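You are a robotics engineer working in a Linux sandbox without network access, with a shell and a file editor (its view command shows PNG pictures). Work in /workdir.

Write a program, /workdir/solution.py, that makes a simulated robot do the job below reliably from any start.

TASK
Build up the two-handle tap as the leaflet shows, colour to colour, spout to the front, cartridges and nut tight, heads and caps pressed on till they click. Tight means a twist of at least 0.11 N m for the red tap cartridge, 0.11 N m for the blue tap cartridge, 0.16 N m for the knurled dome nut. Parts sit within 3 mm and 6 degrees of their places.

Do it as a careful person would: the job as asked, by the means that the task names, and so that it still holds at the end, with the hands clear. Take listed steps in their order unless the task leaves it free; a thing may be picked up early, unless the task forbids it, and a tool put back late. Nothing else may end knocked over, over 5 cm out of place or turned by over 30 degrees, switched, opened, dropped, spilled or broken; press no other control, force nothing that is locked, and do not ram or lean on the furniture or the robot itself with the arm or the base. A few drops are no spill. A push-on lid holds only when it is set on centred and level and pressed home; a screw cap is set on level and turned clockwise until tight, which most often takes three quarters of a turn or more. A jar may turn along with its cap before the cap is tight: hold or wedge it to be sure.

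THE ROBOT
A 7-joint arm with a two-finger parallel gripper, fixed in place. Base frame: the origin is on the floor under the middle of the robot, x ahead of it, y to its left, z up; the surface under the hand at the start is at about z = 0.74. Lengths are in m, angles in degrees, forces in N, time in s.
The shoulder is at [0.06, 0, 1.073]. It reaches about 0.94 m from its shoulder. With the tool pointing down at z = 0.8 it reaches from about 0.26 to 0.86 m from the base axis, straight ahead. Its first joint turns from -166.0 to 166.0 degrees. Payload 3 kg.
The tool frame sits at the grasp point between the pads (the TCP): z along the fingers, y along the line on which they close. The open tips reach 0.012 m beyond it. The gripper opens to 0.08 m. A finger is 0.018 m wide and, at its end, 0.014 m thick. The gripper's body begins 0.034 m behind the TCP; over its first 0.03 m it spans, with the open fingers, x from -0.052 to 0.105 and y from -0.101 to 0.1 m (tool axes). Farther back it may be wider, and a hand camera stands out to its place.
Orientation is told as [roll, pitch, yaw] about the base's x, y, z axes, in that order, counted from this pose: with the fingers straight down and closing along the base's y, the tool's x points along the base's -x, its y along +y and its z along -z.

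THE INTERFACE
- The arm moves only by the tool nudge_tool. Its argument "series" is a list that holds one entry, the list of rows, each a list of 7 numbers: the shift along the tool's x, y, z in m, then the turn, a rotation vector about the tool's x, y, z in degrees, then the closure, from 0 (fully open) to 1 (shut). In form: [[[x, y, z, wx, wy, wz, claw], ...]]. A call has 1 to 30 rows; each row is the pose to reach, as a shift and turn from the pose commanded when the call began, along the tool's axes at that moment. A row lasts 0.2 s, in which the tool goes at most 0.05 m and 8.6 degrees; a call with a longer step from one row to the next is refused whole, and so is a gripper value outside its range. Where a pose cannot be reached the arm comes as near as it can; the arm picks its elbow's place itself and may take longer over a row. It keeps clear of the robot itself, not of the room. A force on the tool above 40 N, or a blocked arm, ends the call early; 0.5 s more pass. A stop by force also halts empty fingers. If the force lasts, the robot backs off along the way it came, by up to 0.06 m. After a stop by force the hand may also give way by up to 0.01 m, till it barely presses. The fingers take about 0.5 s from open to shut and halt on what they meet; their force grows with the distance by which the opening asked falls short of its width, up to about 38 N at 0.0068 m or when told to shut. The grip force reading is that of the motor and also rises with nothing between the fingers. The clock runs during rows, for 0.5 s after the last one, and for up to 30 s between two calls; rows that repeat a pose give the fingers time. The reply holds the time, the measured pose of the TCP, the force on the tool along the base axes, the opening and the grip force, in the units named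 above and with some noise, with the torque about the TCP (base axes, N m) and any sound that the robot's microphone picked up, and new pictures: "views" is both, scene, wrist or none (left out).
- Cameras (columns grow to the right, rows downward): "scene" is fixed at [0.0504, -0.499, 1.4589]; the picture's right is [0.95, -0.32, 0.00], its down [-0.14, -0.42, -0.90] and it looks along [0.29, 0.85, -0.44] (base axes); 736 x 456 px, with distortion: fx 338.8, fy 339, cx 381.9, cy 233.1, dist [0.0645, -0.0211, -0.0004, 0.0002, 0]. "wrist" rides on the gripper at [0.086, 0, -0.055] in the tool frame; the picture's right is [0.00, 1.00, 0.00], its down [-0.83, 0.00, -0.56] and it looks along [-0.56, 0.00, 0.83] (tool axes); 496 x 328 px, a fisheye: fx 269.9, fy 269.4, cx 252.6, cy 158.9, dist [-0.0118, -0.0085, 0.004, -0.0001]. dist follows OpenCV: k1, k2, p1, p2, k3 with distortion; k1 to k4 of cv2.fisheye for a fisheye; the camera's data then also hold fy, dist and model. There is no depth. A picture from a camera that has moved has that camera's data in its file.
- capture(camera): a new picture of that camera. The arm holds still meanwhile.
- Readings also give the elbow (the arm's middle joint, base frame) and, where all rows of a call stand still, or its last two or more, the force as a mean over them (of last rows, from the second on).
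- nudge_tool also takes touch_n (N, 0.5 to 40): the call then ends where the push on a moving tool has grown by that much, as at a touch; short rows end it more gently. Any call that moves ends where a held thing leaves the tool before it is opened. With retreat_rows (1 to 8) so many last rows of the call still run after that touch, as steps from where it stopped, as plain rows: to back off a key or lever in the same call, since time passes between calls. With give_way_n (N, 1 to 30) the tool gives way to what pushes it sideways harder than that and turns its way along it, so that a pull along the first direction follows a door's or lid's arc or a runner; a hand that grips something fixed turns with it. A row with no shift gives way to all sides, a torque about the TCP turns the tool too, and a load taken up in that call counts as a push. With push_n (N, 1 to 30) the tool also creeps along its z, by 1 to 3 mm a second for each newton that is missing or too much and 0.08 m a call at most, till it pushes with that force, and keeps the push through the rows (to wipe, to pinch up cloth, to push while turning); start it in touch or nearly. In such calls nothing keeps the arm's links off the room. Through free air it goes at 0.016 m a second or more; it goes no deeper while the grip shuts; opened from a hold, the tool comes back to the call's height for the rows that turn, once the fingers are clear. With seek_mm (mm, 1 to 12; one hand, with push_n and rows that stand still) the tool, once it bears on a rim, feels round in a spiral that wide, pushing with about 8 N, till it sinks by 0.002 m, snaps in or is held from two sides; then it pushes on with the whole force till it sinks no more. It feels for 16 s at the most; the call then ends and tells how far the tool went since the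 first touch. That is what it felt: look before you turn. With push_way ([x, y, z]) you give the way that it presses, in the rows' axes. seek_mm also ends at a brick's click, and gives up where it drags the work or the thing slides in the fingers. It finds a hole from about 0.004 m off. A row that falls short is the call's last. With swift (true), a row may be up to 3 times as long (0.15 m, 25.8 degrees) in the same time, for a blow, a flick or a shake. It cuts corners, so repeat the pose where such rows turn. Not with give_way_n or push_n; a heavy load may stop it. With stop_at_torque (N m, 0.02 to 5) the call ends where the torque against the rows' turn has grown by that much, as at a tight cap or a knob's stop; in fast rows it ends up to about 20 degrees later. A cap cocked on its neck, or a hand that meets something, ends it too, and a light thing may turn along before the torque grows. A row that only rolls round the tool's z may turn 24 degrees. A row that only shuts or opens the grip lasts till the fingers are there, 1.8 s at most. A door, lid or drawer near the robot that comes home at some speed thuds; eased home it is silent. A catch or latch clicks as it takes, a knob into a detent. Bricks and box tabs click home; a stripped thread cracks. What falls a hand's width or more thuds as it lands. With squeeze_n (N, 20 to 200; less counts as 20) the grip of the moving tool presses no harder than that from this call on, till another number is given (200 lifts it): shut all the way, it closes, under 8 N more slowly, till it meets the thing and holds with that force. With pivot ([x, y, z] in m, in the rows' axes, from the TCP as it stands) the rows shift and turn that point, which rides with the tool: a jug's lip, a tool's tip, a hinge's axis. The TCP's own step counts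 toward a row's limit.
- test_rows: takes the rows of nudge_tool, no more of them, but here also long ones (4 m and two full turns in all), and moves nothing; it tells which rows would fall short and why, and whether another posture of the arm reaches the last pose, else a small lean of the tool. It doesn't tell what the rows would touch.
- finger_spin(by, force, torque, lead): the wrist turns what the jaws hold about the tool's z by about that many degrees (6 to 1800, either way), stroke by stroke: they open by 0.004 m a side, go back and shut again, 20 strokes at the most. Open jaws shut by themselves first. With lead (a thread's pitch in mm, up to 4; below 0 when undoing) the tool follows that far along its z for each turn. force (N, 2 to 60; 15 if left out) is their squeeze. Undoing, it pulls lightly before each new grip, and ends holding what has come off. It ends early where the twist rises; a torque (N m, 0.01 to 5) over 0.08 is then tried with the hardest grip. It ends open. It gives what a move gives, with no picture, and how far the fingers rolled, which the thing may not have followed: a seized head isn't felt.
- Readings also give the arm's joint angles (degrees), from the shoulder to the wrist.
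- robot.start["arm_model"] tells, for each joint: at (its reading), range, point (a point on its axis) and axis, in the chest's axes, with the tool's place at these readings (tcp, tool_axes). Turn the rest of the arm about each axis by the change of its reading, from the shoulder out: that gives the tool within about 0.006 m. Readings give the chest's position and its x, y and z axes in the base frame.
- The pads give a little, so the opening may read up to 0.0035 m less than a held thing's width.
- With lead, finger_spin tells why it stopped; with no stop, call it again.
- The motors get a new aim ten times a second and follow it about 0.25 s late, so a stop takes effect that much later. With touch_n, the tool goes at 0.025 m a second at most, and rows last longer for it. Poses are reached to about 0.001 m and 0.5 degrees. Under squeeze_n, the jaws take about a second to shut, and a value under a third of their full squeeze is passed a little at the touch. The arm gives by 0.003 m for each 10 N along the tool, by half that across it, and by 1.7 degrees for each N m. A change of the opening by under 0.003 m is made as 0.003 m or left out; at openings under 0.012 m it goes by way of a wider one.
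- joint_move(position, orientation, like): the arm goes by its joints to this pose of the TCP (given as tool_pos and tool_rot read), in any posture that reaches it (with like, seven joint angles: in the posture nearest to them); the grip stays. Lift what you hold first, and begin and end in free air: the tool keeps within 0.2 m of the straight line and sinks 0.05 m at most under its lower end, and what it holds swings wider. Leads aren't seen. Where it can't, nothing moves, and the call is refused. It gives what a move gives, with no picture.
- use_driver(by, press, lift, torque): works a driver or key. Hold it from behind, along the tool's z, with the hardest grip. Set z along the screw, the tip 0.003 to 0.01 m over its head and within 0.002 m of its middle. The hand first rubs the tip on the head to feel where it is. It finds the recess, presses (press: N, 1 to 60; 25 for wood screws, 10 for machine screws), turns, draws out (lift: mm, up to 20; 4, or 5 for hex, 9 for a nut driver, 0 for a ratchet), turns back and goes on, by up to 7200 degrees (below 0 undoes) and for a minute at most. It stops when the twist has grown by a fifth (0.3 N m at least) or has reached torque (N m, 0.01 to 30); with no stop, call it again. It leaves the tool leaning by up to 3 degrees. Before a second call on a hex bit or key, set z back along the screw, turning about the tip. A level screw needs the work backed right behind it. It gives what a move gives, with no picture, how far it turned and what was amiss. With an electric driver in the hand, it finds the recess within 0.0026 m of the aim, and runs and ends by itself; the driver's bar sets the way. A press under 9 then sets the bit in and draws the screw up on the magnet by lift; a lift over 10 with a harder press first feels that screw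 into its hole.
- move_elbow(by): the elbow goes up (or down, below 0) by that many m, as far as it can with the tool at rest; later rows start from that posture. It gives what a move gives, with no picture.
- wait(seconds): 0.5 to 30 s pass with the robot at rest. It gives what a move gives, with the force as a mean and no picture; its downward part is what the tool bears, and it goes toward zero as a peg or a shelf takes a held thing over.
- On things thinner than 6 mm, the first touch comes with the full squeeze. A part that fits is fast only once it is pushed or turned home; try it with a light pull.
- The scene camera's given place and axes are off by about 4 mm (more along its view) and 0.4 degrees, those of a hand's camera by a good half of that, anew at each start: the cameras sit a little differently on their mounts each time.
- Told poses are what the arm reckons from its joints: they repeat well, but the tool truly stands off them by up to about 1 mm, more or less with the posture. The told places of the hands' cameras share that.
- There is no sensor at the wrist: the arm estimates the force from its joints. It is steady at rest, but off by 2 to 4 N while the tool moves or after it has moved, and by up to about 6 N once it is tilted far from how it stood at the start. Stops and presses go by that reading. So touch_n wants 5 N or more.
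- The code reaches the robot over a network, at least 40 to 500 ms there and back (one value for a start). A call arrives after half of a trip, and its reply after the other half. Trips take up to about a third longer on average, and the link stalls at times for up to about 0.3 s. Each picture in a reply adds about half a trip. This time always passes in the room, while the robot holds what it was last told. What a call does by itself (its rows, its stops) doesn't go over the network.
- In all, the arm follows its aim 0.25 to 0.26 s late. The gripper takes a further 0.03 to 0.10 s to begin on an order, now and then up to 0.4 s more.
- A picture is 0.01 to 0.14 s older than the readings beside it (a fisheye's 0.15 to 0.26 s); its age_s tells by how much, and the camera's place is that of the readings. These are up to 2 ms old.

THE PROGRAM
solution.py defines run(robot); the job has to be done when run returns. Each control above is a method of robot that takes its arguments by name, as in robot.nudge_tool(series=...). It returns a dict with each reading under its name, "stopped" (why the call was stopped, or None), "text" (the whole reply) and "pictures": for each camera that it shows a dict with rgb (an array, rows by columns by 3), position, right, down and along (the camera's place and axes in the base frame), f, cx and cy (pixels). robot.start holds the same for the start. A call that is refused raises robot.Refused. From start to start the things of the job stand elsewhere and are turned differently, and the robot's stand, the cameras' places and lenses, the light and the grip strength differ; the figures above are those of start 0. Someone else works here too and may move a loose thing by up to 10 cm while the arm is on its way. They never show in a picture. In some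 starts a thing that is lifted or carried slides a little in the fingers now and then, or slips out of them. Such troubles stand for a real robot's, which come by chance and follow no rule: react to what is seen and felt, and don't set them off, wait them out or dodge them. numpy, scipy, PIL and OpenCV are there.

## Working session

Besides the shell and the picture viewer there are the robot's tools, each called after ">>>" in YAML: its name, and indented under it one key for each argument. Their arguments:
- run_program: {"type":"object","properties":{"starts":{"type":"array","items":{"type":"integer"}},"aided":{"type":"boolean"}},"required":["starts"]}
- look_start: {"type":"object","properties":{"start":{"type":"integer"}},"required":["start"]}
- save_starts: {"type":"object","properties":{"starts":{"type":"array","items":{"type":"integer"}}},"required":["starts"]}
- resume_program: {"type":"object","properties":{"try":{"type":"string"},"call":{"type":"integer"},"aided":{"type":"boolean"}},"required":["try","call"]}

Start 0 reads:
time: 0.0
tool_pos: [0.5165, -0.07, 1.0658]
tool_rot: [0.1, 0.0, 0.0]
wrist_force: [0.0, 0.0, 0.0]
wrist_torque: [0.0, 0.0, 0.0]
gripper_width: 0.0801
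gripper_force: 0.1
joint angles: [-3.9, -14.3, -4.6, 135.2, -1.2, 59.1, -7.7]
elbow: [0.061, -0.0069, 1.4001]
chest position: [0.0001, -0.0001, 1.0729]
chest axes: [[1.0, -0.0002, 0.0], [0.0002, 1.0, 0.0], [0.0, 0.0, 1.0]]
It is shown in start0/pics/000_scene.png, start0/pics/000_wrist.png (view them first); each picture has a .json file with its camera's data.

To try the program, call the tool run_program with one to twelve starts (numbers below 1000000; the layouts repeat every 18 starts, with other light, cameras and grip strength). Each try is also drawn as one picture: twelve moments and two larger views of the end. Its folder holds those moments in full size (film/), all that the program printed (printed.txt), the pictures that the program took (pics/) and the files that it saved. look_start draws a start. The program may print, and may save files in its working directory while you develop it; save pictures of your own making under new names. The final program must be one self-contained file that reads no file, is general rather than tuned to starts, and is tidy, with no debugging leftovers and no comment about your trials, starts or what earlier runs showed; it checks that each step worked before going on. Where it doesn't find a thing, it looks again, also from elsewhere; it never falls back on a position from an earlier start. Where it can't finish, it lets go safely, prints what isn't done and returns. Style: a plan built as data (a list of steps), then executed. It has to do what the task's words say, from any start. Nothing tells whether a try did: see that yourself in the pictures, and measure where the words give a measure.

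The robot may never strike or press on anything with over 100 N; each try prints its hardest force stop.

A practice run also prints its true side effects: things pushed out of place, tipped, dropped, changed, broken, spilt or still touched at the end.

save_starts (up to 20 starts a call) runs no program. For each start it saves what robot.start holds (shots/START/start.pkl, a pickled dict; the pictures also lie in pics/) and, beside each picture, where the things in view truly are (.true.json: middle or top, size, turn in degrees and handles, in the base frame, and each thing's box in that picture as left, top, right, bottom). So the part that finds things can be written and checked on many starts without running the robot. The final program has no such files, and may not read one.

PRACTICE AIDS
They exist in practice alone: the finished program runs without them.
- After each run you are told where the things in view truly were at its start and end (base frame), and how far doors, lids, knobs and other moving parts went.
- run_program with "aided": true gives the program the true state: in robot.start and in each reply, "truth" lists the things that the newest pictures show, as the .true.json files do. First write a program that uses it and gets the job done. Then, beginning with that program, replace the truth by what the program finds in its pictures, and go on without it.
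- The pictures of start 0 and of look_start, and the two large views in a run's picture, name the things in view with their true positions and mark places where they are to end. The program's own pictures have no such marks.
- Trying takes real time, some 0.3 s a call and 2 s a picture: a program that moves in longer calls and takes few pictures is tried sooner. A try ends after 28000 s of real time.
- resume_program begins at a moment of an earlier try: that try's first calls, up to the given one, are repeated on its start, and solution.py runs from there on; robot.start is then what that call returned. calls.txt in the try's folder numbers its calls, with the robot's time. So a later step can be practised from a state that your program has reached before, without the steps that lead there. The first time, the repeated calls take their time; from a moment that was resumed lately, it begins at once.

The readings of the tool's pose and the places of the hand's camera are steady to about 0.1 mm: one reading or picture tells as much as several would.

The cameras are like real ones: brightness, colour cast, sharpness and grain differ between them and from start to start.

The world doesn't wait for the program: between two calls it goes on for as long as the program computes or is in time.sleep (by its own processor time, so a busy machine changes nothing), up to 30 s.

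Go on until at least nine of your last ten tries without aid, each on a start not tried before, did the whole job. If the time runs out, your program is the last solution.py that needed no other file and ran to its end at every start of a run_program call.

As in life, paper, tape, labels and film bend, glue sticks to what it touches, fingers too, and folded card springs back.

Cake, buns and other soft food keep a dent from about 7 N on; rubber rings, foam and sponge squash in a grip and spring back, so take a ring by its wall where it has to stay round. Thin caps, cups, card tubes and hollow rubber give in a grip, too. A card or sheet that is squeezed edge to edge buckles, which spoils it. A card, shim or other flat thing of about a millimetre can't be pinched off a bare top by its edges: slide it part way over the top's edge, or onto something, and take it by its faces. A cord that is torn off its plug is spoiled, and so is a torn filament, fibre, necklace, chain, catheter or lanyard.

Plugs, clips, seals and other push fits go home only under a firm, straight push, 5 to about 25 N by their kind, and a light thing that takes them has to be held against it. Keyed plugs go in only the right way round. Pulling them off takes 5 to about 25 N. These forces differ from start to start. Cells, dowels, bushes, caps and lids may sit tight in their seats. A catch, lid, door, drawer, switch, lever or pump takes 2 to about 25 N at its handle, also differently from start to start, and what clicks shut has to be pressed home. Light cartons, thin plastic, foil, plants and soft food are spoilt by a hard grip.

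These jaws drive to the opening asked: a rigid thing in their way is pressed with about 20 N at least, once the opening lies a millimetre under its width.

```bash
cd /workdir; ls -laR . | head -50; cat start0/pics/*.json; nproc; free -g; python3 -c "import cv2, scipy, numpy; print(cv2.__version__, scipy.__version__, numpy.__version__)"; python3 --version; pip list 2>/dev/null
```

```text
.:
total 16
drwxr-xr-x  4 agent agent 4096 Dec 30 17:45 .
drwxr-xr-x 22 root  root  4096 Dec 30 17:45 ..
drwxr-xr-x  2 agent agent 4096 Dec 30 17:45 pics
drwxr-xr-x  3 agent agent 4096 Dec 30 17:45 start0

./pics:
total 8
drwxr-xr-x 2 agent agent 4096 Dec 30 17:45 .
drwxr-xr-x 4 agent agent 4096 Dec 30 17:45 ..

./start0:
total 12
drwxr-xr-x 3 agent agent 4096 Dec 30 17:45 .
drwxr-xr-x 4 agent agent 4096 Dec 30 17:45 ..
drwxr-xr-x 2 agent agent 4096 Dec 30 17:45 pics

./start0/pics:
total 692
drwxr-xr-x 2 agent agent   4096 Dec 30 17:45 .
drwxr-xr-x 3 agent agent   4096 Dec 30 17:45 ..
-rw-r--r-- 1 agent agent    277 Jan  1  1970 000_scene.json
-rw-r--r-- 1 agent agent 443693 Jan  1  1970 000_scene.png
-rw-r--r-- 1 agent agent    275 Jan  1  1970 000_wrist.json
-rw-r--r-- 1 agent agent 244926 Jan  1  1970 000_wrist.png
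{"position": [0.0504, -0.499, 1.4589], "right": [0.9476, -0.3193, 0.0], "down": [-0.1414, -0.4195, -0.8967], "along": [0.2863, 0.8497, -0.4427], "f": 338.8, "cx": 381.9, "cy": 233.1, "fy": 339.0, "dist": [0.0645, -0.0211, -0.0004, 0.0002, 0], "model": "radial", "age_s": 0.035}{"position": [0.4313, -0.0704, 1.1194], "right": [0.0005, 1.0, -0.0001], "down": [0.8268, -0.0003, 0.5625], "along": [0.5625, -0.0003, -0.8268], "f": 269.9, "cx": 252.6, "cy": 158.9, "fy": 269.4, "dist": [-0.0118, -0.0085, 0.004, -0.0001], "model": "fisheye", "age_s": 0.224}2
               total        used        free      shared  buff/cache   available
Mem:               3           0           3           0           0           3
Swap:              0           0           0
4.12.0 1.16.1 2.3.5
Python 3.13.15
```

View /workdir/start0/pics/000_scene.png

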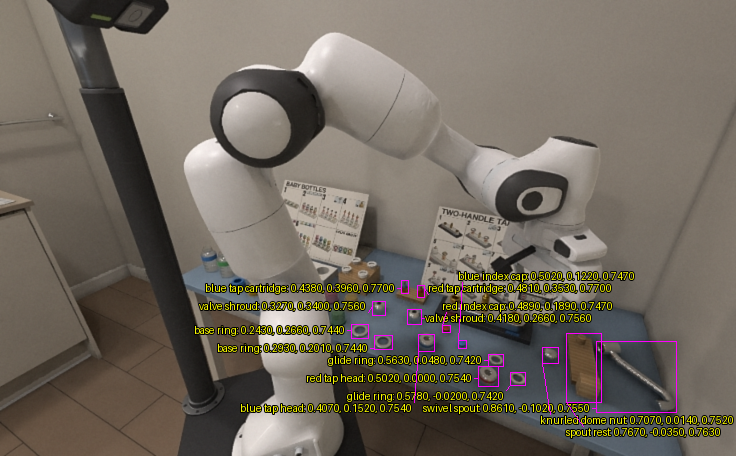

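View /workdir/start0/pics/000_wrist.png

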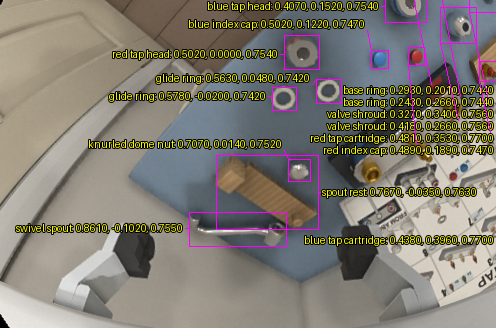

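>>> save_starts:
  starts: [0,1,2,3,4,5,6,7,8,9,10,11,12,13,14,15,16,17]

```text
shots/0: start.pkl, pics/000_scene.true.json, pics/000_wrist.true.json
shots/1: start.pkl, pics/000_scene.true.json, pics/000_wrist.true.json
shots/2: start.pkl, pics/000_scene.true.json, pics/000_wrist.true.json
shots/3: start.pkl, pics/000_scene.true.json, pics/000_wrist.true.json
shots/4: start.pkl, pics/000_scene.true.json, pics/000_wrist.true.json
shots/5: start.pkl, pics/000_scene.true.json, pics/000_wrist.true.json
shots/6: start.pkl, pics/000_scene.true.json, pics/000_wrist.true.json
shots/7: start.pkl, pics/000_scene.true.json, pics/000_wrist.true.json
shots/8: start.pkl, pics/000_scene.true.json, pics/000_wrist.true.json
shots/9: start.pkl, pics/000_scene.true.json, pics/000_wrist.true.json
shots/10: start.pkl, pics/000_scene.true.json, pics/000_wrist.true.json
shots/11: start.pkl, pics/000_scene.true.json, pics/000_wrist.true.json
shots/12: start.pkl, pics/000_scene.true.json, pics/000_wrist.true.json
shots/13: start.pkl, pics/000_scene.true.json, pics/000_wrist.true.json
shots/14: start.pkl, pics/000_scene.true.json, pics/000_wrist.true.json
shots/15: start.pkl, pics/000_scene.true.json, pics/000_wrist.true.json
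shots/16: start.pkl, pics/000_scene.true.json, pics/000_wrist.true.json
shots/17: start.pkl, pics/000_scene.true.json, pics/000_wrist.true.json
```

```bash
cd /workdir; ls -la shots/0 shots/0/pics; cat shots/0/pics/000_scene.true.json; echo; cat shots/0/pics/000_wrist.true.json; python3 -c "
import pickle
s=pickle.load(open('shots/0/start.pkl','rb'))
for k,v in s.items():
    if k=='pictures':
        for c,p in v.items(): print(c,{a:(b if a!='rgb' else b.shape) for a,b in p.items()})
    else: print(k,v)
"
```

```text
shots/0:
total 1476
drwxr-xr-x  3 agent agent    4096 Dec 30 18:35 .
drwxr-xr-x 20 agent agent    4096 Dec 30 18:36 ..
drwxr-xr-x  2 agent agent    4096 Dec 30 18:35 pics
-rw-r--r--  1 agent agent 1497830 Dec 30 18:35 start.pkl

shots/0/pics:
total 668
drwxr-xr-x 2 agent agent   4096 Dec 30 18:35 .
drwxr-xr-x 3 agent agent   4096 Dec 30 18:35 ..
-rw-r--r-- 1 agent agent    277 Jan  1  1970 000_scene.json
-rw-r--r-- 1 agent agent 433419 Jan  1  1970 000_scene.png
-rw-r--r-- 1 agent agent   2624 Jan  1  1970 000_scene.true.json
-rw-r--r-- 1 agent agent    275 Jan  1  1970 000_wrist.json
-rw-r--r-- 1 agent agent 224004 Jan  1  1970 000_wrist.png
-rw-r--r-- 1 agent agent   2607 Jan  1  1970 000_wrist.true.json
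{"time_s": 0.0, "things": [{"name": "base ring", "centre": [0.293, 0.201, 0.744], "size": [0.05, 0.05, 0.008], "yaw": -57.0, "tilt": 0, "foot_top_z": [0.74, 0.748], "box": [374, 335, 392, 349]}, {"name": "valve shroud", "centre": [0.327, 0.34, 0.756], "size": [0.041, 0.041, 0.032], "yaw": -67.0, "tilt": 0, "foot_top_z": [0.74, 0.772], "box": [372, 301, 385, 315]}, {"name": "base ring", "centre": [0.243, 0.266, 0.744], "size": [0.05, 0.05, 0.008], "yaw": 96.0, "tilt": 0, "foot_top_z": [0.74, 0.748], "box": [351, 324, 368, 338]}, {"name": "valve shroud", "centre": [0.418, 0.266, 0.756], "size": [0.041, 0.041, 0.032], "yaw": -172.0, "tilt": 0, "foot_top_z": [0.74, 0.772], "box": [407, 309, 421, 324]}, {"name": "glide ring", "centre": [0.578, -0.02, 0.742], "size": [0.036, 0.036, 0.005], "yaw": -141.0, "tilt": 0, "foot_top_z": [0.74, 0.745], "box": [510, 372, 525, 385]}, {"name": "glide ring", "centre": [0.563, 0.048, 0.742], "size": [0.036, 0.036, 0.005], "yaw": -69.0, "tilt": 0, "foot_top_z": [0.74, 0.745], "box": [488, 354, 503, 366]}, {"name": "swivel spout", "centre": [0.861, -0.102, 0.755], "size": [0.036, 0.196, 0.08], "yaw": 70.0, "tilt": 90, "foot_top_z": [0.733, 0.777], "box": [596, 341, 676, 412]}, {"name": "red tap cartridge", "centre": [0.481, 0.353, 0.77], "size": [0.024, 0.024, 0.054], "yaw": -45.0, "tilt": 0, "foot_top_z": [0.743, 0.797], "box": [417, 285, 424, 297]}, {"name": "red tap head", "centre": [0.502, 0.0, 0.754], "size": [0.044, 0.044, 0.028], "yaw": -24.0, "tilt": 0, "foot_top_z": [0.74, 0.768], "box": [478, 366, 498, 386]}, {"name": "red index cap", "centre": [0.489, 0.189, 0.747], "size": [0.022, 0.022, 0.014], "yaw": -21.0, "tilt": 0, "foot_top_z": [0.74, 0.755], "box": [442, 325, 450, 332]}, {"name": "blue tap cartridge", "centre": [0.438, 0.396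, 0.77], "size": [0.024, 0.024, 0.054], "yaw": -45.0, "tilt": 0, "foot_top_z": [0.743, 0.797], "box": [401, 280, 408, 293]}, {"name": "blue tap head", "centre": [0.407, 0.152, 0.754], "size": [0.044, 0.044, 0.028], "yaw": -53.0, "tilt": 0, "foot_top_z": [0.74, 0.768], "box": [418, 334, 434, 351]}, {"name": "blue index cap", "centre": [0.502, 0.122, 0.747], "size": [0.022, 0.022, 0.014], "yaw": -17.0, "tilt": 0, "foot_top_z": [0.74, 0.755], "box": [458, 340, 466, 348]}, {"name": "knurled dome nut", "centre": [0.707, 0.014, 0.752], "size": [0.036, 0.036, 0.024], "yaw": -36.0, "tilt": 0, "foot_top_z": [0.74, 0.763], "box": [542, 347, 558, 363]}, {"name": "spout rest", "centre": [0.767, -0.035, 0.763], "size": [0.06, 0.212, 0.046], "yaw": -42.0, "tilt": 0, "foot_top_z": [0.74, 0.786], "box": [566, 333, 601, 402]}]}
{"time_s": 0.0, "things": [{"name": "base ring", "centre": [0.293, 0.201, 0.744], "size": [0.05, 0.05, 0.008], "yaw": -57.0, "tilt": 0, "foot_top_z": [0.74, 0.748], "box": [407, -80, 455, -32]}, {"name": "valve shroud", "centre": [0.327, 0.34, 0.756], "size": [0.041, 0.041, 0.032], "yaw": -67.0, "tilt": 0, "foot_top_z": [0.74, 0.772], "box": [469, -35, 511, 12]}, {"name": "base ring", "centre": [0.243, 0.266, 0.744], "size": [0.05, 0.05, 0.008], "yaw": 96.0, "tilt": 0, "foot_top_z": [0.74, 0.748], "box": [434, -95, 486, -42]}, {"name": "valve shroud", "centre": [0.418, 0.266, 0.756], "size": [0.041, 0.041, 0.032], "yaw": -172.0, "tilt": 0, "foot_top_z": [0.74, 0.772], "box": [440, 7, 476, 43]}, {"name": "glide ring", "centre": [0.578, -0.02, 0.742], "size": [0.036, 0.036, 0.005], "yaw": -141.0, "tilt": 0, "foot_top_z": [0.74, 0.745], "box": [272, 87, 296, 110]}, {"name": "glide ring", "centre": [0.563, 0.048, 0.742], "size": [0.036, 0.036, 0.005], "yaw": -69.0, "tilt":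 0, "foot_top_z": [0.74, 0.745], "box": [316, 79, 341, 103]}, {"name": "swivel spout", "centre": [0.861, -0.102, 0.755], "size": [0.036, 0.196, 0.08], "yaw": 70.0, "tilt": 90, "foot_top_z": [0.733, 0.777], "box": [189, 212, 286, 246]}, {"name": "red tap cartridge", "centre": [0.481, 0.353, 0.77], "size": [0.024, 0.024, 0.054], "yaw": -45.0, "tilt": 0, "foot_top_z": [0.743, 0.797], "box": [479, 61, 501, 81]}, {"name": "red tap head", "centre": [0.502, 0.0, 0.754], "size": [0.044, 0.044, 0.028], "yaw": -24.0, "tilt": 0, "foot_top_z": [0.74, 0.768], "box": [284, 35, 319, 69]}, {"name": "red index cap", "centre": [0.489, 0.189, 0.747], "size": [0.022, 0.022, 0.014], "yaw": -21.0, "tilt": 0, "foot_top_z": [0.74, 0.755], "box": [408, 47, 424, 65]}, {"name": "blue tap cartridge", "centre": [0.438, 0.396, 0.77], "size": [0.024, 0.024, 0.054], "yaw": -45.0, "tilt": 0, "foot_top_z": [0.743, 0.797], "box": [496, 45, 518, 66]}, {"name": "blue tap head", "centre": [0.407, 0.152, 0.754], "size": [0.044, 0.044, 0.028], "yaw": -53.0, "tilt": 0, "foot_top_z": [0.74, 0.768], "box": [385, -19, 426, 22]}, {"name": "blue index cap", "centre": [0.502, 0.122, 0.747], "size": [0.022, 0.022, 0.014], "yaw": -17.0, "tilt": 0, "foot_top_z": [0.74, 0.755], "box": [371, 50, 388, 68]}, {"name": "knurled dome nut", "centre": [0.707, 0.014, 0.752], "size": [0.036, 0.036, 0.024], "yaw": -36.0, "tilt": 0, "foot_top_z": [0.74, 0.763], "box": [288, 159, 310, 181]}, {"name": "spout rest", "centre": [0.767, -0.035, 0.763], "size": [0.06, 0.212, 0.046], "yaw": -42.0, "tilt": 0, "foot_top_z": [0.74, 0.786], "box": [216, 155, 318, 229]}]}stopped None
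text time: 0.0
tool_pos: [0.5165, -0.07, 1.0658]
tool_rot: [0.1, 0.0, 0.0]
wrist_force: [0.0, 0.0, 0.0]
wrist_torque: [0.0, 0.0, 0.0]
gripper_width: 0.0801
gripper_force: 0.1
joint angles: [-3.9, -14.3, -4.6, 135.2, -1.2, 59.1, -7.7]
elbow: [0.061, -0.0069, 1.4001]
chest position: [0.0001, -0.0001, 1.0729]
chest axes: [[1.0, -0.0002, 0.0], [0.0002, 1.0, 0.0], [0.0, 0.0, 1.0]]
time 0.0
tool_pos [0.5165, -0.07, 1.0658]
tool_rot [0.1, 0.0, 0.0]
wrist_force [0.0, 0.0, 0.0]
wrist_torque [0.0, 0.0, 0.0]
gripper_width 0.0801
gripper_force 0.1
joint angles [-3.9, -14.3, -4.6, 135.2, -1.2, 59.1, -7.7]
elbow [0.061, -0.0069, 1.4001]
chest position [0.0001, -0.0001, 1.0729]
chest axes [[1.0, -0.0002, 0.0], [0.0002, 1.0, 0.0], [0.0, 0.0, 1.0]]
scene {'position': array([ 0.0504, -0.499 ,  1.4589]), 'right': array([ 0.9476, -0.3193,  0.    ]), 'down': array([-0.1414, -0.4195, -0.8967]), 'along': array([ 0.2863,  0.8497, -0.4427]), 'f': 338.8, 'cx': 381.9, 'cy': 233.1, 'fy': 339.0, 'dist': array([ 0.0645, -0.0211, -0.0004,  0.0002,  0.    ]), 'model': 'radial', 'age_s': 0.035, 'rgb': (456, 736, 3)}
wrist {'position': array([ 0.4313, -0.0704,  1.1194]), 'right': array([ 5.e-04,  1.e+00, -1.e-04]), 'down': array([ 8.268e-01, -3.000e-04,  5.625e-01]), 'along': array([ 5.625e-01, -3.000e-04, -8.268e-01]), 'f': 269.9, 'cx': 252.6, 'cy': 158.9, 'fy': 269.4, 'dist': array([-0.0118, -0.0085,  0.004 , -0.0001]), 'model': 'fisheye', 'age_s': 0.224, 'rgb': (328, 496, 3)}
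arm_model {'at': [-3.9, -14.27, -4.61, 135.18, -1.2, 59.08, -7.74], 'range': [[-164.0, 164.0], [-99.0, 99.0], [-164.0, 164.0], [6.0, 174.0], [-164.0, 164.0], [-33.0, 179.0], [-209.0, 119.0]], 'point': [[0.06, 0.0, 0.0], [0.06, 0.0, 0.0], [-0.0177, 0.0053, 0.3063], [0.0614, -0.0067, 0.3265], [0.4295, -0.0584, 0.1998], [0.4295, -0.0584, 0.1998], [0.5167, -0.0701, 0.0927]], 'axis': [[0.0, 0.0, 1.0], [0.068, 0.9977, 0.0], [-0.2459, 0.0168, 0.9692], [0.1456, 0.9891, 0.0198], [0.8499, -0.1148, -0.5143], [0.1349, 0.9909, 0.0018], [-0.0003, 0.0019, -1.0]], 'slides': [False, False, False, False, False, False, False], 'tcp': [0.5166, -0.0699, -0.0073], 'tool_axes': [[-1.0, 0.0003, 0.0003], [0.0003, 1.0, 0.0019], [-0.0003, 0.0019, -1.0]]}
```

```bash
cd /workdir; mkdir -p dev; python3 -c "
import cv2, numpy as np
for name,rng in (('a',range(0,6)),('b',range(6,12)),('c',range(12,18))):
    ims=[cv2.imread(f'shots/{i}/pics/000_scene.png') for i in rng]
    for im,i in zip(ims,rng): cv2.putText(im,str(i),(5,25),0,0.9,(0,255,255),2)
    cv2.imwrite(f'dev/scene_{name}.png',np.vstack([np.hstack(ims[j:j+2]) for j in (0,2,4)]))
ims=[cv2.imread(f'shots/{i}/pics/000_wrist.png') for i in range(18)]
for i,im in enumerate(ims): cv2.putText(im,str(i),(5,25),0,0.9,(0,255,255),2)
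cv2.imwrite('dev/wrist_a.png',np.vstack([np.hstack(ims[j:j+3]) for j in (0,3,6)]))
cv2.imwrite('dev/wrist_b.png',np.vstack([np.hstack(ims[j:j+3]) for j in (9,12,15)]))
"
```

```text
(no output)
```

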